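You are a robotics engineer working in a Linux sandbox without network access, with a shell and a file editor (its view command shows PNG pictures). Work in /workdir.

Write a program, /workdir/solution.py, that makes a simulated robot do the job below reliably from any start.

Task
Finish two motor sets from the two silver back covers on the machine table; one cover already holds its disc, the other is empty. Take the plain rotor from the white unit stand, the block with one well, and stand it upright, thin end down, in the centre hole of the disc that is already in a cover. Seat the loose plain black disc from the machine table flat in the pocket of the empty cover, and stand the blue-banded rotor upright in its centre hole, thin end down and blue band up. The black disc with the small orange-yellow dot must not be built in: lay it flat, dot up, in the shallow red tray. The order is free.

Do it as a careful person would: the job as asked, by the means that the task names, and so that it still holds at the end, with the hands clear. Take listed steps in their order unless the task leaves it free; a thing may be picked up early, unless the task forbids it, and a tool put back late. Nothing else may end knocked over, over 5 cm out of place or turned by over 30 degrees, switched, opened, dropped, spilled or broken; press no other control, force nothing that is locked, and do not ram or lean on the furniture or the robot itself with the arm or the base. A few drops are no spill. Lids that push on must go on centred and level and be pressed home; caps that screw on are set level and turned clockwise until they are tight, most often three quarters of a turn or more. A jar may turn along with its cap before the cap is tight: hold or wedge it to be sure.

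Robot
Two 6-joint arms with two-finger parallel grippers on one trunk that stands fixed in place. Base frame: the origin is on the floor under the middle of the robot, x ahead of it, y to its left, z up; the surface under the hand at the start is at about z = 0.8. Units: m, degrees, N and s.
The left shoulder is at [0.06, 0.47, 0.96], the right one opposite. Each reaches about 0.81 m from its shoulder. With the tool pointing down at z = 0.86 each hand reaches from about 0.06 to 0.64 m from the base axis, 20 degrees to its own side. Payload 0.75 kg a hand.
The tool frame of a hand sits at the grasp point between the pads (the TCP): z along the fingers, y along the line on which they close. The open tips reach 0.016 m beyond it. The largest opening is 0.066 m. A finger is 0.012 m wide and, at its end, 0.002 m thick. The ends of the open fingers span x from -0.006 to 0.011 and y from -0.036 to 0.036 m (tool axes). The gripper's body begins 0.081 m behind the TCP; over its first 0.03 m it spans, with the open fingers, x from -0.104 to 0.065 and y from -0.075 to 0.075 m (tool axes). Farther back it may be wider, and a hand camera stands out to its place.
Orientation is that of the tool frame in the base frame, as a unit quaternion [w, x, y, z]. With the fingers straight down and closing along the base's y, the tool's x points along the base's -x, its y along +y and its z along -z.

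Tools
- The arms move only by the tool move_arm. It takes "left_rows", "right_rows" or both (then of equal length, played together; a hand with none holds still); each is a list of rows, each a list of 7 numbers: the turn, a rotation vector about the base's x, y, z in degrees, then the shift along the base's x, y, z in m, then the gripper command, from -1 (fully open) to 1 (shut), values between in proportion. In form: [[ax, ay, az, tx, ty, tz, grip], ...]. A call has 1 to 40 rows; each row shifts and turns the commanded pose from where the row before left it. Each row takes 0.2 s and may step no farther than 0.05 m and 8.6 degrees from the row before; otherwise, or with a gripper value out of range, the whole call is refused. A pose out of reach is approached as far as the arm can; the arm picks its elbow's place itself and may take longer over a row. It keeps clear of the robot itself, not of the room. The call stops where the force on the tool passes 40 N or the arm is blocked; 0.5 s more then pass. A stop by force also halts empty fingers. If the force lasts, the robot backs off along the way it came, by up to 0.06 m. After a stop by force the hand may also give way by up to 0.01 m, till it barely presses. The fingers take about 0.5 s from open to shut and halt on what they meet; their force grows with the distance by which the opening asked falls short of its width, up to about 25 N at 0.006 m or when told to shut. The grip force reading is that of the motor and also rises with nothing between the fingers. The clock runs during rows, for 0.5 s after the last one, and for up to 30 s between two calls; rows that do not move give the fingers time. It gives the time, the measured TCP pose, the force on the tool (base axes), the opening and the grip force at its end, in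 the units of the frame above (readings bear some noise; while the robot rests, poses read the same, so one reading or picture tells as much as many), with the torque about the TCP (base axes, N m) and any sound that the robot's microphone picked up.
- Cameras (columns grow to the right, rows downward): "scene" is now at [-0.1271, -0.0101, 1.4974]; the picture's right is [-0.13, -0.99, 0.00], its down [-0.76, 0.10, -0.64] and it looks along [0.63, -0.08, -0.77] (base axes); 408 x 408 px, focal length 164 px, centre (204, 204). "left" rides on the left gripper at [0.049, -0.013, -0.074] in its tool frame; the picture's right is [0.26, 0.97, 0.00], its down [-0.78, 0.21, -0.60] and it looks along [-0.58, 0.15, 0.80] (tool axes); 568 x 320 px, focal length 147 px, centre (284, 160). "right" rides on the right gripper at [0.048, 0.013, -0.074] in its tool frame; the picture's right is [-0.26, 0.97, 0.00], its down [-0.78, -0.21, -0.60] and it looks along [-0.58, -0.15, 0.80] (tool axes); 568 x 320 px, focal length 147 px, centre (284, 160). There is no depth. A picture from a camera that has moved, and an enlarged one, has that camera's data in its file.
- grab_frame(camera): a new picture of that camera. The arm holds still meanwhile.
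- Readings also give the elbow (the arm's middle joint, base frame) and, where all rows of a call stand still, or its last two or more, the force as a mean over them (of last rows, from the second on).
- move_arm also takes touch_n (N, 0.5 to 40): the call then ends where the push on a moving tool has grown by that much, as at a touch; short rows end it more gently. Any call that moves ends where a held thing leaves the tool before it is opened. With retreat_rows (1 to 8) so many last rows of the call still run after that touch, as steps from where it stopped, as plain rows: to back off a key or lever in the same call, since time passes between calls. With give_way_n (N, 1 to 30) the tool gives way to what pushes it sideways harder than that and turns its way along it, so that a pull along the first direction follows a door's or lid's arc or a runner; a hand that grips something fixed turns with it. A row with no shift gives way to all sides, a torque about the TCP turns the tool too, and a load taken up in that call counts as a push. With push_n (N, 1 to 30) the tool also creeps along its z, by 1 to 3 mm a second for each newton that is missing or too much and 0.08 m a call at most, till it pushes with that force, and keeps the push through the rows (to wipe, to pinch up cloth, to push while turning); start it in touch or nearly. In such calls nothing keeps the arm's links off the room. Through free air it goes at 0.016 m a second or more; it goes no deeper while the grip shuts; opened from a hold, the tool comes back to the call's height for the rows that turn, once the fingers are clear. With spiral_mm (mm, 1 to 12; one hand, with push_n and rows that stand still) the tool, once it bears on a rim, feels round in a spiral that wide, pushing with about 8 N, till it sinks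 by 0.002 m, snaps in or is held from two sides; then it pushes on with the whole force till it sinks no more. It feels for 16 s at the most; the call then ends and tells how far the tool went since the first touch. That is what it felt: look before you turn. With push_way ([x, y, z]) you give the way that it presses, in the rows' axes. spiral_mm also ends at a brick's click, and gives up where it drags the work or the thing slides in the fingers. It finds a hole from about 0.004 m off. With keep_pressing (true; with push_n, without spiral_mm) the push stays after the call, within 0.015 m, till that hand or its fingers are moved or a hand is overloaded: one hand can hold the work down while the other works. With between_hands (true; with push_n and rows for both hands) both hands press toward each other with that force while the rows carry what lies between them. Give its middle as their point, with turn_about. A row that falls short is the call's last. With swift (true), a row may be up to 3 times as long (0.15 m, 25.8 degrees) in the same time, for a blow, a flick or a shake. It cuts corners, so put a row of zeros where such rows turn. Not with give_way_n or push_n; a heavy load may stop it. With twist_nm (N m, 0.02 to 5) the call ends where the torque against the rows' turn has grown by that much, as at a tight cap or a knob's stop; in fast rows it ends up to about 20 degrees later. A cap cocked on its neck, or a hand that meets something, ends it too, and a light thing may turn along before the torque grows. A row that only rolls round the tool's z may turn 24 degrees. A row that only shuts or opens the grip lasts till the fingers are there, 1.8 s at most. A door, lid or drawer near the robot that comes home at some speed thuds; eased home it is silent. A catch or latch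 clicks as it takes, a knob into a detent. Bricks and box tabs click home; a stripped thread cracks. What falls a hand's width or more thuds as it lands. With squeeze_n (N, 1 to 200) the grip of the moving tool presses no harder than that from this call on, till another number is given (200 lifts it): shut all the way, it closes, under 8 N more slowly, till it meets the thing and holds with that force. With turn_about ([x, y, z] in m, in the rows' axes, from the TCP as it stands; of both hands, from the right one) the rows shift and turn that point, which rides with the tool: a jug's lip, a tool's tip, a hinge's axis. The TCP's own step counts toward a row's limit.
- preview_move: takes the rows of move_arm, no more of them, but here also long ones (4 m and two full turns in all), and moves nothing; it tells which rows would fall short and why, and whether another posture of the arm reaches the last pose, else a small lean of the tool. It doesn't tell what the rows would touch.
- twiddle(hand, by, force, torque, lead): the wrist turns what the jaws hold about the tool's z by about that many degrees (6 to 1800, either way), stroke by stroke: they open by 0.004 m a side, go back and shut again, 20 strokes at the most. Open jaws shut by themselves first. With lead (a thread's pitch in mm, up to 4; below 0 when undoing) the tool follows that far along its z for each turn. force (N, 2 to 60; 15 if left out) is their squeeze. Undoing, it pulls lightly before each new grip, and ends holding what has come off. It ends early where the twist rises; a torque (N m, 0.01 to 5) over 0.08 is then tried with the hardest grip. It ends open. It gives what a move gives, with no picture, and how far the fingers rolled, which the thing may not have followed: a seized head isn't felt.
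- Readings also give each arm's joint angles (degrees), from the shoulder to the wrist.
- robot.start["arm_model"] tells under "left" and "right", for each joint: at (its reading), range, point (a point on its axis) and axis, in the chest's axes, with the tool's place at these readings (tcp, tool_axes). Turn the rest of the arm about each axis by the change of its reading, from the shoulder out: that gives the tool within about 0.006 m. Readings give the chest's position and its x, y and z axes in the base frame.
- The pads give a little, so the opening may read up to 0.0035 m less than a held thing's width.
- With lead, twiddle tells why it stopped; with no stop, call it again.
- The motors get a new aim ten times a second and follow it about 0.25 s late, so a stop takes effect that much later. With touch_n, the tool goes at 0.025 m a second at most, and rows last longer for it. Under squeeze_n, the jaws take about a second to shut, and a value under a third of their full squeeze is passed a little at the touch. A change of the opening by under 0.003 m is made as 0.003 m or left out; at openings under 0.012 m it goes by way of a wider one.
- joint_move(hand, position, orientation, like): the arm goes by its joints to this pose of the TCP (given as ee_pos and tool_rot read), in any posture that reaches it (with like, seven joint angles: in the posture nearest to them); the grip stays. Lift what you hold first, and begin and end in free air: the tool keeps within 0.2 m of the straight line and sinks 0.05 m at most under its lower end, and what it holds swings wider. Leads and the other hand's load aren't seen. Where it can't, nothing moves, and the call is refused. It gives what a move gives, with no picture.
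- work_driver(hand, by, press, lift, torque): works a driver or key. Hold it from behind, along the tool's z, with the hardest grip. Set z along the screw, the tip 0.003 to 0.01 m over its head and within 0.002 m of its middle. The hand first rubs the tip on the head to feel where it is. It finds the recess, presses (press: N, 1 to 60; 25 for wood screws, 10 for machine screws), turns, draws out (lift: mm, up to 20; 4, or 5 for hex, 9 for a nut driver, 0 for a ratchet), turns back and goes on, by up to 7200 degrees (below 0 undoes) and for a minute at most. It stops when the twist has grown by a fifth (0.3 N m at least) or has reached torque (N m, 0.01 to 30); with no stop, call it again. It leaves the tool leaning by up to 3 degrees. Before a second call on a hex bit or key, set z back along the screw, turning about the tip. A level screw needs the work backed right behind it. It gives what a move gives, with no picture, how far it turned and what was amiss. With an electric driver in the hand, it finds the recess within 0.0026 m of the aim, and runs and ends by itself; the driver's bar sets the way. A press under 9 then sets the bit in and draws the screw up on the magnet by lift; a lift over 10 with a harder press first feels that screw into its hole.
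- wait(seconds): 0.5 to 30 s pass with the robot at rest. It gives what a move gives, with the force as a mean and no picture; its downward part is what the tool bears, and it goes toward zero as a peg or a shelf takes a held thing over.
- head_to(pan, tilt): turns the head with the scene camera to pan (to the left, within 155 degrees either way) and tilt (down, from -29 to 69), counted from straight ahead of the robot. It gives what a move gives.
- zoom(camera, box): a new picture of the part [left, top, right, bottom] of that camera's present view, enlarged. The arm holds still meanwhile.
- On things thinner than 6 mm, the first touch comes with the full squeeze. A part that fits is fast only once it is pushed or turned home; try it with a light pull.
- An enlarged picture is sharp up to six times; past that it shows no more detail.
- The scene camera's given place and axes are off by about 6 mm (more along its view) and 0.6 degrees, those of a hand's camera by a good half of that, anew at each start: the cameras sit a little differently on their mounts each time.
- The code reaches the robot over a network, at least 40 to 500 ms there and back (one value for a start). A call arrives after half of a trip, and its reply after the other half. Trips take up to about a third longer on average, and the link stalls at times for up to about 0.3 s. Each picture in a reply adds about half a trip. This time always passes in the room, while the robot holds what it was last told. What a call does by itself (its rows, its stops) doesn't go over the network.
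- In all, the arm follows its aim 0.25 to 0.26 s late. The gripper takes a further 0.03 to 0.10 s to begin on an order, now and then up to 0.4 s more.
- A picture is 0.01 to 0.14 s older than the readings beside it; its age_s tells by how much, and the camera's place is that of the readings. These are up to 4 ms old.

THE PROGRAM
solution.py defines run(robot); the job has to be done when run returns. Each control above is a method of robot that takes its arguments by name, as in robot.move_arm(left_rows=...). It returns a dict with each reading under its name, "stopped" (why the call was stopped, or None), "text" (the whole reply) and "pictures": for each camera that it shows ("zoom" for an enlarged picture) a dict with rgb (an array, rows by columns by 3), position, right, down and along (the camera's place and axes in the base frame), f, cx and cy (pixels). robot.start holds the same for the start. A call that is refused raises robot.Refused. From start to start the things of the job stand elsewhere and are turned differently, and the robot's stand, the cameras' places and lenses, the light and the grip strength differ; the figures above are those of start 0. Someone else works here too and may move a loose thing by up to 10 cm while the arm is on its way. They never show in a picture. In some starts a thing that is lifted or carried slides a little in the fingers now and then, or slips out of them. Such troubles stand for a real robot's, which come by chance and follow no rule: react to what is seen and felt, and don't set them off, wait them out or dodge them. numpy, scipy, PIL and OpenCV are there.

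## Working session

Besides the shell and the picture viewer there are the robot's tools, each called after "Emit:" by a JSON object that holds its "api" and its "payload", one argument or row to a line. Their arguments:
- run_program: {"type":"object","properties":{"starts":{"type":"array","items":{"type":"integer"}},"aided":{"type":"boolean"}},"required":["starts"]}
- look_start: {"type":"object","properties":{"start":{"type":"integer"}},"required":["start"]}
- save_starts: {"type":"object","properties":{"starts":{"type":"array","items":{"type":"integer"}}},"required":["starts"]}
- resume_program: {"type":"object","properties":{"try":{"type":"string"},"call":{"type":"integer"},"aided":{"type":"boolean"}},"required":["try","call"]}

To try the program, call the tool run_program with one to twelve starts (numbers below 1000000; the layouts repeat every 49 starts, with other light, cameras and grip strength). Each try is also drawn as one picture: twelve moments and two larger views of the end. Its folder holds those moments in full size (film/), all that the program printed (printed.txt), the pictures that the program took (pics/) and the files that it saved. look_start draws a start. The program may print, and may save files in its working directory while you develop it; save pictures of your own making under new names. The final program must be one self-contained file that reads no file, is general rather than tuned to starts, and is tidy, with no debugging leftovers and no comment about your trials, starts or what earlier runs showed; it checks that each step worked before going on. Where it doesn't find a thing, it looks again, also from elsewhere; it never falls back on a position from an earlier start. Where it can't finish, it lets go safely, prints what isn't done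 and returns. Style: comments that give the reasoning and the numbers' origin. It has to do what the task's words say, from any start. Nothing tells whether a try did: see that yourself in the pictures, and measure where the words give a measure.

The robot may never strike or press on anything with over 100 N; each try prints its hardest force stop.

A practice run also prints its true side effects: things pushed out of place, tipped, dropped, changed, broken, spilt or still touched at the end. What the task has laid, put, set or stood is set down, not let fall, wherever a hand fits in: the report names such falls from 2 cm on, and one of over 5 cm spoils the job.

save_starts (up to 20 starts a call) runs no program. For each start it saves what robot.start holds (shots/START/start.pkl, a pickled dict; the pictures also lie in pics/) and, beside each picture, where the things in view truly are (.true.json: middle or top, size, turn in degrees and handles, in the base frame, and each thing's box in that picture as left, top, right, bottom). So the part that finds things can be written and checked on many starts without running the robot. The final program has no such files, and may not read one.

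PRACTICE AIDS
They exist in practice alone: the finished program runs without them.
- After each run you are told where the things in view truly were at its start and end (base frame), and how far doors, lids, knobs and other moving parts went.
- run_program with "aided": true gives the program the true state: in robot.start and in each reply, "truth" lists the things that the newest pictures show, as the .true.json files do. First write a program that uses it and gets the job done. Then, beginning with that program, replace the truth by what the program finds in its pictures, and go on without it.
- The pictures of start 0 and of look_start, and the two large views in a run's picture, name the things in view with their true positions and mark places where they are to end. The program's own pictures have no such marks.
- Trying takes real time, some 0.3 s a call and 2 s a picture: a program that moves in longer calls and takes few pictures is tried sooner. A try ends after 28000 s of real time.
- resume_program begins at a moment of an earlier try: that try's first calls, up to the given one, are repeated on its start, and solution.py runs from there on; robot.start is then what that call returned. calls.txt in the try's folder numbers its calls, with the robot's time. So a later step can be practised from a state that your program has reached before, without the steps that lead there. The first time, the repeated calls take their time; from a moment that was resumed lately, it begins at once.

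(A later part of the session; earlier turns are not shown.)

```bash
cd /workdir/dev && cat parts/50_arm.py parts/60_world.py
```

```text
# ---------------------------------------------------------------- one arm

class Arm:
    """Where the tool truly is, and how to bring it somewhere in spite of the joints' friction.

    The joints read wrong by a fixed angle each (zero), the tool lies a little off even then
    (wander), and the camera sits a little off its place (mount). All three are in the belief.
    """

    # Friction holds a joint until the command leads it by this much, either way. The
    # shoulder's grows with its torque.
    PLAY = np.array([0.14, 0.45, 0.42, 0.18, 0.24, 0.2]) * DEG
    PLAY_PER_NM = np.array([0, 0.12, 0, 0.1, 0, 0]) * DEG
    # How far a joint sinks under a load's torque, and under the arm's own, which is mostly balanced.
    GIVE_PER_NM = np.array([0, 0.38, 0.2, 0.8, 0.5, 0.5]) * DEG
    OWN_GIVE_PER_NM = np.array([0, 0.19, 0.06, 0.8, 0.45, 0]) * DEG
    # At the start and after a stop the arm has already sunk below its command, which is not reported.
    FIRST_BIAS = spreads((0, 0, -5.6), (0.55, 0.95, 0))
    # A rotor is near the payload. Above about 11.3 N m (as Chain.torques counts them) the
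    # shoulder still holds and sinks, but no longer rises.
    SHOULDER_LIMIT = 10.7
    # A joint that is moved at all sticks again about this far from where it should.
    SCATTER = np.array([0.06, 0.11, 0.12, 0.2, 0.2, 0.18]) * DEG
    # Spreads, from the errors that the task states: 2 to 6 degrees at the tool, most of it
    # in the roll of the forearm; 3 mm and 0.3 degrees at the camera.
    ZERO = np.array([1.5, 1.0, 1.2, 3.5, 1.5, 1.5]) * DEG
    WANDER, MOUNT = spreads(1.2, 0.5), spreads(2.5, 0.3)

    def __init__(self, robot, belief, side):
        self.robot, self.belief, self.side = robot, belief, side
        self.chain = Chain(robot.start, side)
        self.keys = [(side, "zero"), (side, "wander"), (side, "mount")]
        for key, sigma in zip(self.keys, (self.ZERO, self.WANDER, self.MOUNT)):
            belief.reset(key, sigma)
        self.read_pose = self.command = self.reading(robot.start)
        self.mount = inverse(self.read_pose) @ View(robot.start["pictures"][side]).read_pose
        self.bias, self.friction, self.limit = self.FIRST_BIAS, np.ones(6), self.SHOULDER_LIMIT
        self.grip, self.held = -1.0, None
        self.note(robot.start)

    def reading(self, reply):
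        w, x, y, z = reply[self.side + "_tool_rot"]
        return frame(reply[self.side + "_ee_pos"], Rotation.from_quat([x, y, z, w]).as_matrix())

    def note(self, reply):
        pose = self.reading(reply)
        travel = np.linalg.norm(twist_between(self.read_pose, pose) * [1, 1, 1, 0.2, 0.2, 0.2])
        self.belief.fade(self.keys[1], np.exp(-travel / 0.25), self.WANDER)
        # The joints are reported to 0.1 degrees, which is a millimetre at the tool; the pose,
        # good to 0.1 mm and 0.07 degrees, supplies the finer part.
        rounded = np.radians(reply[self.side + "_joint angles"])[Chain.JOINTS]
        rough, jacobian = self.chain.jacobian(rounded)
        spread = np.diag(spreads(0.1, 0.07) ** 2) / (0.03 * DEG) ** 2
        self.joints = rounded + jacobian.T @ np.linalg.solve(jacobian @ jacobian.T + spread,
                                                             twist_between(rough, pose))
        self.read_pose = pose
        self.opening = reply[self.side + "_gripper_width"]

    def tool_at(self, joints):
        return nudged(self.chain.pose(joints + self.belief[self.keys[0]]), self.belief[self.keys[1]])

    @property
    def tool(self):
        return self.tool_at(self.joints)

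    @property
    def camera_in_tool(self):
        return nudged(self.mount, self.belief[self.keys[2]])

    def in_range(self, joints, leeway=0.0):
        low, high = self.chain.roomy.T
        return ((joints > low - leeway) & (joints < high + leeway)).all()

    def joints_for(self, goal, leeway=0.0):
        """The readings at which the tool truly is at the goal, or None if there are none."""
        joints = self.chain.solve(nudged(goal, -self.belief[self.keys[1]]))
        if joints is None:
            return None
        joints = joints - self.belief[self.keys[0]]
        return joints if self.in_range(joints, leeway) else None

    def torques(self, joints, thing=None):
        thing = thing or self.held
        return self.chain.torques(joints, thing.shape.MASS if thing else 0.0)

    def overload(self, joints, thing=None):
        """By how much the shoulder is too weak to rise here with a thing (or with what it holds)."""
        return sum(self.torques(joints, thing))[1] - self.limit

    def can_go(self, joints, onward):
        return onward[1] >= joints[1] or self.overload(joints) < 0

    def aim(self, joints, way=0.0):
        """The command that holds the joints at these readings, or draws them along a way."""
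        own, load = self.torques(joints)
        sag = self.OWN_GIVE_PER_NM * own + self.GIVE_PER_NM * load
        return joints - sag + way * self.friction * (self.PLAY + self.PLAY_PER_NM * np.abs(own + load))

    def send(self, aims):
        """Command these joint angles, a row each. The bias is a shift, and a turn in the tool's axes."""
        rows = []
        for aim in aims:
            goal = shifted(self.chain.pose(aim), self.bias[:3]) @ frame(axes=rot(self.bias[3:]))
            step = twist_between(self.command, goal)
            parts = int(max(np.linalg.norm(step[:3]) / 0.048, np.linalg.norm(step[3:]) / (8.3 * DEG))) + 1
            rows += [[*(step[3:] / parts / DEG).tolist(), *(step[:3] / parts).tolist(), self.grip]] * parts
            self.command = goal
        for first in range(0, len(rows), 40):
            reply = self.robot.move_arm(**{self.side + "_rows": rows[first:first + 40]})
            self.note(reply)
            if reply["stopped"]:
                self.command, self.bias = self.read_pose, self.FIRST_BIAS
                raise Trouble(f"the {self.side} arm stopped: {reply['stopped']}")

    def follow(self, path, learn=True):
        """Go through these joint readings.

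        Each joint's command leads it by its play and its sag. At the end the lead is taken
        back, or the joint would creep on. What is still missing then corrects the lead.
        """
        path = np.vstack([self.joints, path])
        ways = np.tanh(np.diff(path, axis=0) / (0.01 * DEG))
        aims = [self.aim(joints, way) for joints, way in zip(path[1:], ways)]
        self.send([self.aim(path[0], 0.8 * ways[0]), *aims, aims[-1], self.aim(path[-1])])
        short = (path[-1] - self.joints) * np.abs(ways[-1])
        if short[1] < -1.5 * DEG and self.overload(self.joints) > -1.5:     # it stalls sooner than thought
            self.limit += min(0, self.overload(self.joints) - 0.4)
        elif learn:
            if np.abs(path[-1] - path[0]).max() < 2 * DEG:  # the sag is unchanged, so doubt the friction too
                play = np.abs(aims[-1] - self.aim(path[-1])) + 0.1 * DEG
                self.friction = np.clip(self.friction + 0.25 * ways[-1] * short / play, 0.7, 1.4)
                short = 0.6 * short
            twist, most = self.chain.jacobian(self.joints)[1] @ (0.7 * short), spreads(20, 3)
            self.bias = np.clip(self.bias + np.r_[twist[:3], twist[3:] @ self.read_pose[:3, :3]], -most, most)

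    def miss(self, joints, part, goal):
        """What a part (a frame in the tool) lacks of a goal, as a twist, and its Jacobian.

        Discs and rotors are round, so a turn about the part's z does not count as a miss.
        """
        tool, jacobian = self.tool_at(joints), self.chain.jacobian(joints + self.belief[self.keys[0]])[1]
        pose = tool @ part
        jacobian[:3] += np.cross(jacobian[3:].T, pose[:3, 3] - tool[:3, 3]).T
        return np.r_[goal[:3, 3] - pose[:3, 3], np.cross(pose[:3, 2], goal[:3, 2])], jacobian

    def step_by(self, chosen, error, jacobian, tolerance):
        """The step of some joints that best removes an error, and what it is expected to leave."""
        error, rates = error / tolerance, jacobian * chosen / tolerance[:, None]
        step = np.linalg.solve(rates.T @ rates + np.eye(6) / (3 * DEG) ** 2, rates.T @ error)
        return step, ((error - rates @ step) ** 2).sum() + ((rates * self.SCATTER) ** 2).sum()

    def line(self, part, goal, step=10 * MM, tolerance=spreads(0.1, (0.1, 0.1, 3)), learn=True):
        """Bring a part straight to a goal. Where the shoulder cannot rise, the hand swings
        round the part's axis, which lets the elbow do the lifting."""
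        start = self.tool @ part
        twist = self.miss(self.joints, part, goal)[0]
        count = int(max(np.linalg.norm(twist[:3]) / step, np.linalg.norm(twist[3:]) / (3 * DEG))) + 1
        path = [self.joints]
        for k in range(count):
            waypoint = nudged(start, twist * (k + 1) / count)
            for chosen in (1, 1, 1, 1, 1, 1), (1, 0, 1, 1, 1, 1):
                joints = path[-1]
                for _ in range(3):
                    joints = joints + self.step_by(chosen, *self.miss(joints, part, waypoint), tolerance)[0]
                if self.can_go(path[-1], joints):
                    break
            if not self.in_range(joints, 10 * DEG):
                raise Trouble(f"the {self.side} arm does not reach")
            path.append(joints)
        self.follow(path[1:], learn)

    def shift(self, shift, **options):
        part = upright_at(self.tool)
        self.line(part, shifted(self.tool @ part, shift), **options)

    def edge_toward(self, part, goal, tolerance, learn=True):
        """A small move, by those joints whose help is worth more than their scatter."""
        miss = self.miss(self.joints, part, goal)
        options = [self.step_by(chosen, *miss, tolerance) for chosen in itertools.product((0, 1), repeat=6)][1:]
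        ends = (self.joints + step for step, _ in sorted(options, key=lambda option: option[1]))
        self.follow([next(end for end in ends if self.can_go(self.joints, end))], learn)

    def settle(self, part, goal, tolerance, tries=6):
        """Correct until a part is within the tolerance of its goal; whether it is."""
        for count in range(tries + 1):
            error = self.miss(self.joints, part, goal)[0] / tolerance
            if max(np.hypot(*error[:2]), np.abs(error[2:]).max()) < 1:
                return True
            if count < tries:
                self.edge_toward(part, goal, tolerance)
        return False

    def set_jaws(self, opening):
        """Open to a width, or shut with 0. The command is linear from 66 mm to nothing."""
        self.grip = float(np.clip(1 - opening / (33 * MM), -1, 1))
        self.send([self.aim(self.joints)] * 4)


# ---------------------------------------------------------------- seeing the things

class Thing:
    """A part with its pose: on the table, in a hand (holder) or in a cover, with which it moves.

    Its correction is in its own axes.
    """

    def __init__(self, belief, name, shape):
        self.belief, self.name, self.bare_shape = belief, name, shape
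        self.family = next(kind for kind in (Disc, Cover, Rotor, Stand, Tray) if issubclass(shape, kind))
        self.base = self.holder = self.cover = self.last_pose = None
        self.is_seated = False      # known to lie flat in its cover's pocket

    def put(self, pose, sigma, holder=None, cover=None):
        self.holder, self.cover = holder, cover
        self.base = inverse(self.carrier_pose) @ pose
        self.belief.reset(self.name, sigma)

    def lose(self):
        """Its place is no longer known. It may only be hidden, so the arms keep off where it stood."""
        if self.holder:
            self.holder.held = None
        self.last_pose = None if self.holder else self.pose
        self.base = self.holder = self.cover = None

    @property
    def shape(self):
        return SeatedDisc if self.cover else self.bare_shape

    @property
    def is_known(self):
        return self.base is not None

    @property
    def local(self):
        twist = self.belief[self.name]
        return self.base @ frame(twist[:3], rot(twist[3:]))

    @property
    def keys(self):
        carrier = self.holder or self.cover
        return [self.name] + (carrier.keys if carrier else [])

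    @property
    def carrier_pose(self):
        return self.holder.tool if self.holder else self.cover.pose if self.cover else np.eye(4)

    @property
    def pose(self):
        return self.carrier_pose @ self.local

    @property
    def place(self):
        return self.pose[:3, 3]

    def sliding(self, shift_mm, turn_degrees):
        """Spread of a move over the table, in the thing's axes."""
        upward = np.abs(self.pose[2, :3]).round()
        return spreads(shift_mm * (1 - upward), turn_degrees * upward)


class Eye:
    """A camera; it takes enlarged pictures of given places."""

    def __init__(self, robot, belief, arm, arms):
        self.robot, self.belief, self.arm, self.arms_in_view = robot, belief, arm, [arm] if arm else arms
        self.name = arm.side if arm else "scene"
        self.whole = View(robot.start["pictures"][self.name])
        self.keys = arm.keys if arm else ["scene"]
        if not arm:
            belief.reset("scene", spreads((6, 6, 10), 0.6))     # as the task states

    @property
    def pose(self):
        if self.arm:
            return self.arm.tool @ self.arm.camera_in_tool
        twist = self.belief["scene"]
        return self.whole.read_pose @ frame(twist[:3], rot(twist[3:]))

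    def bounds(self, points):
        """Corners of the part of the whole picture in which these points lie."""
        pixels = np.clip(self.whole.project(apply(inverse(self.pose), points)), 0, self.whole.size)
        return pixels.min(0), pixels.max(0)

    def zoom(self, corner, size):
        return self.robot.zoom(camera=self.name, box=np.r_[corner, corner + size].tolist())["pictures"]["zoom"]

    def masked(self, view):
        """The view with those fingers marked that are nearer than what they hold."""
        view.hidden[:] = 0
        for arm in self.arms_in_view:
            tool = inverse(self.pose) @ arm.tool
            for finger in Gripper.on_both(Gripper.HULL, arm.opening):
                if np.linalg.norm(apply(tool, finger).mean(0)) < np.linalg.norm(tool[:3, 3]):
                    hull = cv2.convexHull(np.rint(view.project(apply(tool, finger))).astype(np.int32))
                    cv2.fillConvexPoly(view.hidden, hull, 1)
                    cv2.polylines(view.hidden, [hull], True, 1, thickness=9)
        return view

    def close_up(self, points, margin):
        """The points with a margin (px of the whole picture), enlarged six times at the most."""
        low, high = self.bounds(points)
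        size = self.whole.size * np.clip(((high - low + 2 * margin) / self.whole.size).max(), 1 / 6, 1)
        return self.masked(View(self.zoom(np.clip((low + high - size) / 2, 0, self.whole.size - size), size)))

    def panorama(self, points):
        """Enlarged tiles joined to one picture; each is scaled to the whole picture's exposure."""
        size = self.whole.size // (2 if self.arm else 6)
        low, high = self.bounds(points)
        counts = np.clip(np.ceil((high - low) / size), 1, self.whole.size // size).astype(int)
        first = np.clip((low + high - counts * size) // 2, 0, self.whole.size - counts * size).astype(int)
        whole = self.robot.grab_frame(camera=self.name)["pictures"][self.name]["rgb"]
        corners = [first + size * [i, j] for j in range(counts[1]) for i in range(counts[0])]
        tiles = [self.zoom(corner, size) for corner in corners]
        parts = [tile["rgb"] * whole[v:v + size[1], u:u + size[0]].mean() / tile["rgb"].mean()
                 for tile, (u, v) in zip(tiles, corners)]
        rows = [np.hstack(parts[k:k + counts[0]]) for k in range(0, len(parts), counts[0])]
        return self.masked(View({**tiles[0], "rgb": np.vstack(rows).astype(np.float32)}))


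class World:
    """The arms, the cameras and the things, and all looking."""

    # The part of the table that is searched: what the hands can reach, in cells of 12 cm.
    CELLS = np.array(list(itertools.product(np.arange(0.27, 0.8, 0.12), np.arange(-0.48, 0.49, 0.12), [0])))

    def __init__(self, robot):
        self.belief = belief = Belief()
        self.arms = [Arm(robot, belief, side) for side in ("right", "left")]
        self.eyes = {arm: Eye(robot, belief, arm, self.arms) for arm in [None] + self.arms}
        self.measured = set()
        self.things = [Thing(belief, name, shape) for name, shape in (
            ("stand", Stand), ("tray", Tray), ("filled cover", Cover), ("empty cover", EmptyCover),
            ("built-in disc", Disc), ("plain disc", Disc), ("dotted disc", Disc),
            ("plain rotor", Rotor), ("blue-banded rotor", BlueRotor))]
        (self.stand, self.tray, self.filled_cover, self.empty_cover, self.built_in_disc,
         self.plain_disc, self.dotted_disc, self.plain_rotor, self.blue_rotor) = self.things
        self.built_in_disc.is_seated = True

    def known(self, *left_out):
        return [thing for thing in self.things if thing.is_known and thing not in left_out]

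    def with_contents(self, thing):
        return [thing] + [disc for disc in self.things if disc.cover is thing]

    def lose(self, thing):
        for part in reversed(self.with_contents(thing)):
            part.lose()

    def screens(self, thing):
        """The neighbours that may hide part of a thing."""
        return [(inverse(other.pose) @ thing.pose, other.shape.cylinders) for other in self.known(thing)
                if len(other.shape.cylinders) and np.linalg.norm(other.place - thing.place) < 0.25]

    def expect(self, eye, thing):
        """The thing's pose before a camera: as a function of the belief, its blocks, and its spread."""
        def pose_of():
            return inverse(eye.pose) @ thing.pose
        keys = list(dict.fromkeys(eye.keys + thing.keys))
        jacobian = self.belief.linearise(pose_of, keys)[1]
        return pose_of, keys, jacobian @ self.belief.cov @ jacobian.T

    def match(self, view, eye, thing):
        """The thing's outline fitted near where it is believed to be, or None if it is not there."""
        pose_of, _, spread = self.expect(eye, thing)
        screens = self.screens(thing)
        fit = best_fit(view, lambda pose: thing.shape.edges(pose, screens), pose_of(), spread, thing.shape.misfit)
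        return fit if fit and fit.support > 0.5 and fit.surprise < 5.5 else None

    def measure(self, view, eye, thing):
        fit = self.match(view, eye, thing)
        if fit:
            self.belief.update(*self.expect(eye, thing)[:2], fit)
        return fit

    def sweep(self, view, eye, shape):
        """Poses on the table at which the picture looks like the shape, the likeliest first."""
        camera, found = eye.pose, []
        for cell, yaw in itertools.product(self.CELLS, shape.yaws):
            pose = inverse(camera) @ frame(cell, rot(yaw * UP)) @ shape.resting
            rows = shape.edges(pose)[::2]
            _, pixels, normals, looks = in_picture(view, rows, pose, anywhere=True)
            if pose[2, 3] < 0.1 or len(pixels) < len(rows):
                continue
            per_metre = view.f / pose[2, 3]
            scores, shifts = view.score_shifts(pixels, normals, looks, 0.07 * per_metre, 2.5, 3)
            best = np.unravel_index(scores.argmax(), scores.shape)
            rates = view.pixel_rates(pose[None, :3, 3], pose[:3, 3])[0, :, :3] @ camera[:2, :3].T
            pose = shifted(camera @ pose, np.r_[np.linalg.solve(rates, shifts[best]), 0])
            if shape.has_colour(view, inverse(camera) @ pose):
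                found.append((scores[best], pose))
        distinct = []
        for _, pose in sorted(found, key=lambda entry: -entry[0]):
            if len(distinct) < 8 and all(np.linalg.norm((pose - other)[:3, 3]) > 0.02 for other in distinct):
                distinct.append(pose)
        return distinct

    def in_view(self, arm, thing, view=None):
        """The outline points of a thing and its contents that a camera should see, in its frame."""
        eye, points = self.eyes[arm], []
        view = view or eye.masked(eye.whole)
        for part in self.with_contents(thing):
            pose = inverse(eye.pose) @ part.pose
            points.append(in_picture(view, part.shape.edges(pose, self.screens(part)), pose)[0])
        return np.vstack(points)

    def look(self, arm, thing):
        """Measure a thing with a hand's camera, or the head's; whether it shows where it should.

        What a hand holds is measured in the same picture, which ties the two together best.
        So is the disc in a cover; either of the two shows that the cover is there.
        """
        eye, points = self.eyes[arm], self.in_view(arm, thing)
        if len(points) < 20:
            return False
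        pose_of, _, spread = self.expect(eye, thing)
        rates = eye.whole.pixel_rates(points, pose_of()[:3, 3])
        margin = 3 + 3 * np.sqrt(np.einsum("nki,ij,nkj->nk", rates, spread, rates).max())
        view = eye.close_up(apply(eye.pose, points), margin)
        shows = any([self.measure(view, eye, part) for part in self.with_contents(thing)])
        for load in self.known(thing):
            if load.holder and len(self.in_view(arm, load, view)) > 0.6 * len(self.in_view(arm, load)):
                self.measure(view, eye, load)
        return shows

    def confirm(self, arm, thing):
        """Look at a thing that may have shifted; a wider second look comes before giving it up.

        False if it is out of the camera's view.
        """
        if len(self.in_view(arm, thing)) < 20:
            return False
        for doubt in (1, 5):
            if thing.holder:    # the pads fix it across the jaws; it can slide and swing between them
                self.belief.loosen(thing.name, doubt * spreads((1.5, 0.15, 1.5), (0.8, 2.5, 0)))
            else:
                self.belief.loosen(thing.name, doubt * thing.sliding(1.5, 1.5))
            if self.look(arm, thing):
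                return True
        if not thing.holder:
            self.lose(thing)
        raise Trouble(f"the {self.eyes[arm].name} camera does not show the {thing.name} where it should be")

    def look_round(self, arm, count, *left_out):
        """Measure the things nearest to a hand. They are its landmarks and its obstacles."""
        near = sorted((thing for thing in self.known(self.tray, *left_out) if not (thing.holder or thing.cover)),
                      key=lambda thing: np.linalg.norm(thing.place - arm.tool[:3, 3]))
        for thing in near:
            if count and self.look(arm, thing):
                count -= 1

    def measure_fingers(self, arm):
        """Find the camera's true place on the hand from where it sees the fingertips, once."""
        def pose_of():
            return inverse(arm.camera_in_tool)
        if arm in self.measured:
            return
        rows, eye, keys = Gripper.outline(arm.opening), self.eyes[arm], arm.keys[2:]
        view = eye.close_up(apply(arm.tool, rows[:, :3]), 10)
        view.hidden[:] = 0
        pose, jacobian = self.belief.linearise(pose_of, keys)
        fit = best_fit(view, lambda _: rows, pose, jacobian @ self.belief.cov @ jacobian.T)
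        if fit and fit.support > 0.8:
            self.belief.update(pose_of, keys, fit)
            self.measured.add(arm)

    def is_itself(self, view, thing, pose):
        """Tell look-alikes apart by their colour, the dot, the band, and the disc in the cover."""
        if not thing.shape.has_colour(view, pose, self.screens(thing)):
            return False
        if thing in (self.plain_disc, self.dotted_disc):    # the dot is a fiftieth of the face
            return (view.share("yellow", apply(pose, Disc.spots)) > 0.006) == (thing is self.dotted_disc)
        if thing is self.plain_rotor:
            return not view.share("blue", apply(pose, BlueRotor.bare(BlueRotor.spots, pose))) > 0.4
        return thing is not self.filled_cover or thing.last_pose is not None or view.share("black", apply(pose @ Cover.seat, Disc.spots)) > 0.35

    def whereabouts(self, view, eye, thing):
        """Groups of (pose, cover it lies in, whether it may slope) in which a missing thing may be.

        A thing that has fallen may lie aslant on another. That is the last thing to suppose.
        """
        covers = [cover for cover in (self.filled_cover, self.empty_cover) if cover.is_known]
        if thing.is_seated:
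            own = self.filled_cover if thing is self.built_in_disc else self.empty_cover
            yield [(own.pose @ Cover.seat, own, False)] if own.is_known else []
            return
        if thing.family is Rotor:
            seats = [cover.pose @ frame(-Rotor.FOOT * UP) for cover in covers]
            seats += [self.stand.pose @ Stand.seat] if self.stand.is_known else []
            yield [(pose, None, False) for pose in seats]
        poses = self.sweep(view, eye, thing.shape)
        yield [(pose, None, False) for pose in poses]
        if thing.family is Disc:
            yield [(shifted(cover.pose @ Cover.seat, 5 * MM * UP), cover, True) for cover in covers]
        if thing.family in (Disc, Rotor):
            yield [(shifted(pose, 8 * MM * UP), None, True) for pose in poses]

    def find(self, view, eye, thing):
        """Search a picture for a thing whose place is not known."""
        def suppose(pose, cover, slopes, shift, turn):
            thing.put(pose, spreads(0.3, 0.2), cover=cover)
            self.belief.loosen(thing.name, thing.sliding(1.5, 0) if thing.is_seated else thing.sliding(shift, turn))
            if slopes:
                self.belief.loosen(thing.name, spreads(4 if cover else 8, (8, 8, 0)) + thing.sliding(5, 0))

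        rivals = [other.place for other in self.known(thing) if other.family is thing.family]
        for group in self.whereabouts(view, eye, thing):
            found = []
            for guess in group:
                suppose(*guess, 8, 6)
                fit = self.match(view, eye, thing)
                if (fit and self.is_itself(view, thing, fit.pose) and all(
                        np.linalg.norm((eye.pose @ fit.pose)[:3, 3] - place) > 0.035 for place in rivals)):
                    away = 0 if thing.last_pose is None else np.linalg.norm((guess[0] - thing.last_pose)[:3, 3])
                    found.append((fit.support - 0.01 * fit.surprise ** 2 - away, guess, fit))
            thing.base = thing.cover = None
            if found:
                _, guess, fit = max(found, key=lambda entry: entry[0])
                suppose(*guess, 100, 30)    # the guess is from this same picture, so it is no knowledge
                self.belief.update(*self.expect(eye, thing)[:2], fit)
                return

    def survey(self, arm=None, recheck=True):
        """Search the table from the head or from a hand for what is missing. With recheck, each
        thing is first looked for at its last place, unless its neighbours hide most of it."""
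        eye = self.eyes[arm]
        view = eye.panorama(self.CELLS + TABLE_Z * UP)
        for thing in self.known() if recheck else ():
            if thing.is_known and not thing.cover:
                pose = inverse(eye.pose) @ thing.pose
                self.belief.loosen(thing.name, thing.sliding(2, 2))
                if (not self.measure(view, eye, thing)
                        and len(thing.shape.edges(pose, self.screens(thing))) > 0.6 * len(thing.shape.edges(pose))):
                    self.lose(thing)
        for thing in self.things:
            if not thing.is_known:
                self.find(view, eye, thing)
```

```bash
cd /workdir/dev && cat parts/70_plans.py
```

```text
# ---------------------------------------------------------------- choosing grips and ways

HEADINGS = [rot(angle * DEG * UP) for angle in range(0, 360, 15)]
RIM_BELOW_TIPS = 2.5 * MM   # a gripped disc stands out this far below the fingertips


def is_disc(thing):
    return thing.family is Disc


def is_lying(thing, pose):
    return not is_disc(thing) and abs(pose[2, 2]) < 0.5


def opening_for(thing):
    """Discs need the whole opening; a rotor gets 7 mm a side, which fits between neighbours."""
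    return 66 * MM if is_disc(thing) else 2 * Rotor.RADIUS + 14 * MM


def grips_of(thing):
    """Tool poses in a thing's frame, the jaws along its y, each with a penalty in mm of room."""
    grips = []
    if is_disc(thing):
        for lean in (5, 15, 25, 35, 45):    # leaning reaches farther, but holds less of the rim
            axes = attitude(0, lean * DEG)
            lowest = axes @ [Gripper.TIP_X[1], 0, Gripper.TIP]
            contact = axes @ [(1.2 + lean / 15) * MM, 0, Gripper.TIP]
            place = -contact[0], 0, RIM_BELOW_TIPS - Disc.THICKNESS - lowest[2]
            grips.append((frame(place, axes), 0.15 * abs(lean - 12)))
        return grips
    # A rotor is held at its centre of mass, 5 mm up the body. At about 50 degrees of lean the
    # camera sees the foot and the hole, and the hand's body clears the rotor's top.
    for lean in (40, 45, 50, 55, 60, 65, 75, 90, 110):
        axes = attitude(0, lean * DEG)
        grips.append((frame(5 * MM * UP - axes @ [0, 0, 3 * MM], axes), 0.1 * abs(lean - 48) + 0.25 * max(0, lean - 55)))
    return grips


def way_out(thing, pose, tool):
    """The shift that takes the open fingers just clear of a thing."""
    if is_disc(thing):
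        return 15 * MM * UP
    return 42 * MM * UP if is_lying(thing, pose) else -52 * MM * tool[:3, 2]


class Berth:
    """Where a thing is to be set down: poses whose places count from an anchor, if there is one."""

    def __init__(self, anchor, poses, touching=(), rise=35 * MM):
        self.anchor, self.poses, self.touching, self.rise = anchor, poses, touching, rise

    def pose(self, choice, height=0.0):
        return shifted(choice, (self.anchor.place if self.anchor else 0) + height * UP)


class Planner:
    """Picks hands, grips and ways by the room that they leave."""

    AMPLE, LEAST = 15 * MM, -2 * MM     # a neighbour that is nudged by 2 mm comes to no harm

    def __init__(self, world):
        self.world, self.tried = world, collections.Counter()

    def room(self, arm, joints, opening, load=None, touching=(), floor=0.0):
        """The least gap between the arm and the things. load is (thing, its pose in the tool).

        Fingers and load may touch the things named. Unknown things on the table (racks, a scale)
        are flat, so a floor above the table keeps the arm off them.
        """
        tool, (_, axis_points, _) = arm.tool_at(joints), arm.chain.forward(joints)
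        shares = np.linspace(0, 1, 7)[:, None]
        links = np.vstack([axis_points[2] + shares * (axis_points[4] - axis_points[2]),
                           apply(tool, np.outer([-0.15, -0.18], UP))])
        body = np.vstack([np.c_[apply(tool, Gripper.BODY[:, :3]), Gripper.BODY[:, 3]],
                          np.c_[links, np.full(len(links), 42 * MM)]])
        hand = Gripper.fingers(opening)
        if load:
            hand = np.vstack([hand, apply(load[1], load[0].shape.surface())])
        hand = apply(tool, hand)
        gaps = [(body[:, 2] - body[:, 3]).min() - TABLE_Z - 22 * MM, hand[:, 2].min() - floor]
        for thing in self.world.things:
            pose = thing.pose if thing.is_known else thing.last_pose
            if pose is None or (load and thing is load[0]):
                continue
            into = inverse(pose)
            gaps.append((thing.shape.gap(apply(into, body[:, :3])) - body[:, 3]).min())
            if thing not in touching and np.linalg.norm((pose - tool)[:3, 3]) < 0.3:
                gaps.append(thing.shape.gap(apply(into, hand)).min())
        return min(gaps)

    @staticmethod
    def strain(joints, tool):
        """What counts against a posture (in mm of room): a straight elbow or wrist, long rolls,
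        and a hand that points back from beyond the parts, where the machine's controls are."""
        _, _, elbow, roll, bend, spin = np.abs(joints) / DEG
        return (6 * max(0, 2 - elbow / 24) + 8 * max(0, 1.8 - bend / 20) + roll / 35 + spin / 60
                + 10 * max(0, -tool[0, 2]))

    def merit(self, arm, thing, pose, grip, rise, touching, taking):
        """Room at a grip on a thing in this pose (mm), less the strain of the posture."""
        tool = pose @ grip
        out = way_out(thing, pose, tool)
        postures = [arm.joints_for(shifted(tool, shift)) for shift in (0, out, rise * UP)]
        if any(joints is None for joints in postures):
            return -np.inf
        load = None if taking else (thing, inverse(grip))
        room = self.room(arm, postures[0], opening_for(thing), load, (thing, *touching))
        if room < self.LEAST:
            return -np.inf
        overload = arm.overload(postures[0], thing)
        strain = self.strain(postures[0], tool) + 3 * max(0, overload + 0.5)
        if not (taking or is_disc(thing) or is_lying(thing, pose)):     # the head has to see it from the side
            sight = unit((pose - self.world.eyes[None].pose)[:3, 3] * [1, 1, 0])
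            strain += 15 * max(0, 0.8 - abs(np.cross(sight, tool[:3, 0] * [1, 1, 0] / np.hypot(*tool[:2, 0]))[2]))
        if overload > -0.3 and not is_lying(thing, pose):   # to swing round it the hand must be aslant
            aslant = np.cross(unit((tool[:3, 3] - arm.chain.shoulder) * [1, 1, 0]), tool[:3, 2])[2]
            strain += 30 * max(0, 0.4 - abs(aslant))
        return min(room, self.AMPLE) / MM - strain

    def best_stance(self, arm, thing, grip):
        """The turn about the thing's own axis from which it is best taken: (merit, turn)."""
        pose = thing.pose
        turns = [np.eye(3)] if is_lying(thing, pose) else HEADINGS
        return max(((self.merit(arm, thing, pose @ frame(axes=turn), grip, 45 * MM, (), True), frame(axes=turn))
                    for turn in turns), key=lambda option: option[0])

    def best_choice(self, arm, thing, grip, berth):
        """The pose of a berth that is best reached with a grip: (merit, pose)."""
        return max(((self.merit(arm, thing, berth.pose(choice), grip, berth.rise, berth.touching, False), choice)
                    for choice in berth.poses), key=lambda option: option[0], default=(-np.inf, None))

    def transfer(self, thing, berth):
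        """The best (arm, grip, stance) to bring a thing to a berth in one go, or None.

        The harder end of the way counts most, and a grip that has failed before counts less.
        """
        options = []
        for arm, (number, (grip, penalty)) in itertools.product(self.world.arms, enumerate(grips_of(thing))):
            taking, stance = self.best_stance(arm, thing, grip)
            setting = self.best_choice(arm, thing, grip, berth)[0] if taking > -np.inf else -np.inf
            if setting > -np.inf:
                key = thing, arm, number
                merit = 0.7 * min(taking, setting) + 0.15 * (taking + setting) - penalty - 2 * self.tried[key]
                options.append((merit, key, (arm, grip, stance)))
        if not options:
            return None
        _, key, plan = max(options, key=lambda option: option[0])
        self.tried[key] += 1
        return plan

    def pointer(self, places, touching):
        """The arm and the tool's axes with which the fingertips best reach all these places."""
        options = []
        for arm, turn, lean in itertools.product(self.world.arms, HEADINGS, (5, 20, 35)):
            axes = turn @ attitude(0, lean * DEG)
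            postures = [arm.joints_for(frame(place, axes) @ inverse(Gripper.POINT)) for place in places]
            if all(joints is not None for joints in postures):
                room = min(self.AMPLE, *(self.room(arm, joints, 0, touching=touching) for joints in postures))
                if room > self.LEAST:
                    options.append((room / MM - self.strain(postures[0], axes) - 0.1 * lean, (arm, axes)))
        if not options:
            raise Trouble("no fingertip gets there")
        return max(options, key=lambda option: option[0])[1]

    def spare_berth(self, thing):
        """Free places on the table between the arms, where either hand can take a thing again."""
        turns = HEADINGS if is_disc(thing) else HEADINGS[::2]
        places = itertools.product((0.34, 0.38, 0.42), np.arange(-0.2, 0.21, 0.04), [0])
        poses = []
        for place in sorted(places, key=lambda place: np.hypot(place[0] - 0.36, place[1])):
            for turn in turns:
                pose = frame(place, turn) @ (Disc if is_disc(thing) else Rotor).resting
                points = apply(pose, thing.shape.surface())
                if all(other.shape.gap(apply(inverse(other.pose), points)).min() > 25 * MM
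                       for other in self.world.known(thing)):
                    poses.append(pose)
        return Berth(None, poses[:3 * len(turns)])

    def rise_to_clear(self, thing):
        """How far a held thing has to go straight up to be free of the table and its neighbours."""
        points = apply(thing.pose, thing.shape.surface())
        for rise in np.arange(0, 80, 5) * MM:
            raised = points + rise * UP
            if raised[:, 2].min() > TABLE_Z + 35 * MM and all(
                    other.shape.gap(apply(inverse(other.pose), raised)).min() > 15 * MM
                    for other in self.world.known(thing)):
                break
        return rise

    def free_room(self, arm, joints, floor=10 * MM):
        load = (arm.held, arm.held.local) if arm.held else None
        return self.room(arm, joints, arm.opening, load, floor=TABLE_Z + floor)

    def relieve(self, arm):
        """Draw a load in with wrist and elbow until the shoulder can lift it."""
        steps = np.array([(0, 0, *step, 0) for step in itertools.product((-1, 0, 1), (-4, 0, 4), (-3, 0, 3))]) * DEG
        path, least = [arm.joints], min(self.free_room(arm, arm.joints, 25 * MM), 15 * MM) - 2 * MM
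        while arm.overload(path[-1]) > -0.2:
            now = arm.overload(path[-1])
            lighter = (joints for joints in sorted(path[-1] + steps, key=arm.overload)
                       if arm.overload(joints) < now - 0.01 and arm.in_range(joints, 3 * DEG))
            onward = next((joints for joints in lighter if self.free_room(arm, joints, 25 * MM) > least), None)
            if onward is None:
                break
            path.append(onward)
        if len(path) > 1:
            arm.follow(path[1:])

    def travel(self, arm, goal):
        """Go by the joints, raising the shoulder at either end no more than the way needs."""
        if arm.held:
            self.relieve(arm)
        start, end = arm.joints, arm.joints_for(goal, 10 * DEG)
        if end is None:
            raise Trouble(f"the {arm.side} arm does not reach")
        ends = np.array([arm.tool[:3, 3], goal[:3, 3]])
        at_ends = np.array([self.free_room(arm, start), self.free_room(arm, end)])
        shoulder, best = np.eye(6)[1] * DEG, (-np.inf, None)
        for first, last in sorted(itertools.product((0, 3, 6, 10, 15, 22, 30), repeat=2), key=sum):
            corners, path, spare = [start, start - first * shoulder, end - last * shoulder, end], [start], np.inf
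            for a, b in zip(corners, corners[1:]):      # rows of 4 degrees a joint, 2 at the arm's root
                count = int(np.ceil(np.abs((b - a) / [2, 2, 2.5, 4, 4, 5]).max() / DEG))
                path += [a + (b - a) * (k + 1) / count for k in range(count)]
            for before, joints in zip(path, path[1:]):  # 25 mm to spare, or less close to an end that has less
                away = np.linalg.norm(ends - arm.tool_at(joints)[:3, 3], axis=1)
                spare = min(spare, self.free_room(arm, joints) - min(25 * MM, *(at_ends + 0.25 * away - 3 * MM)),
                            np.inf if arm.can_go(before, joints) else -14 * MM)
                if spare < best[0]:
                    break
            best = max(best, (spare, path[1:]), key=lambda option: option[0])
            if spare >= 0:
                break
        if best[0] < -15 * MM:
            raise Trouble(f"the {arm.side} arm has no clear way")
        arm.follow(best[1])
```

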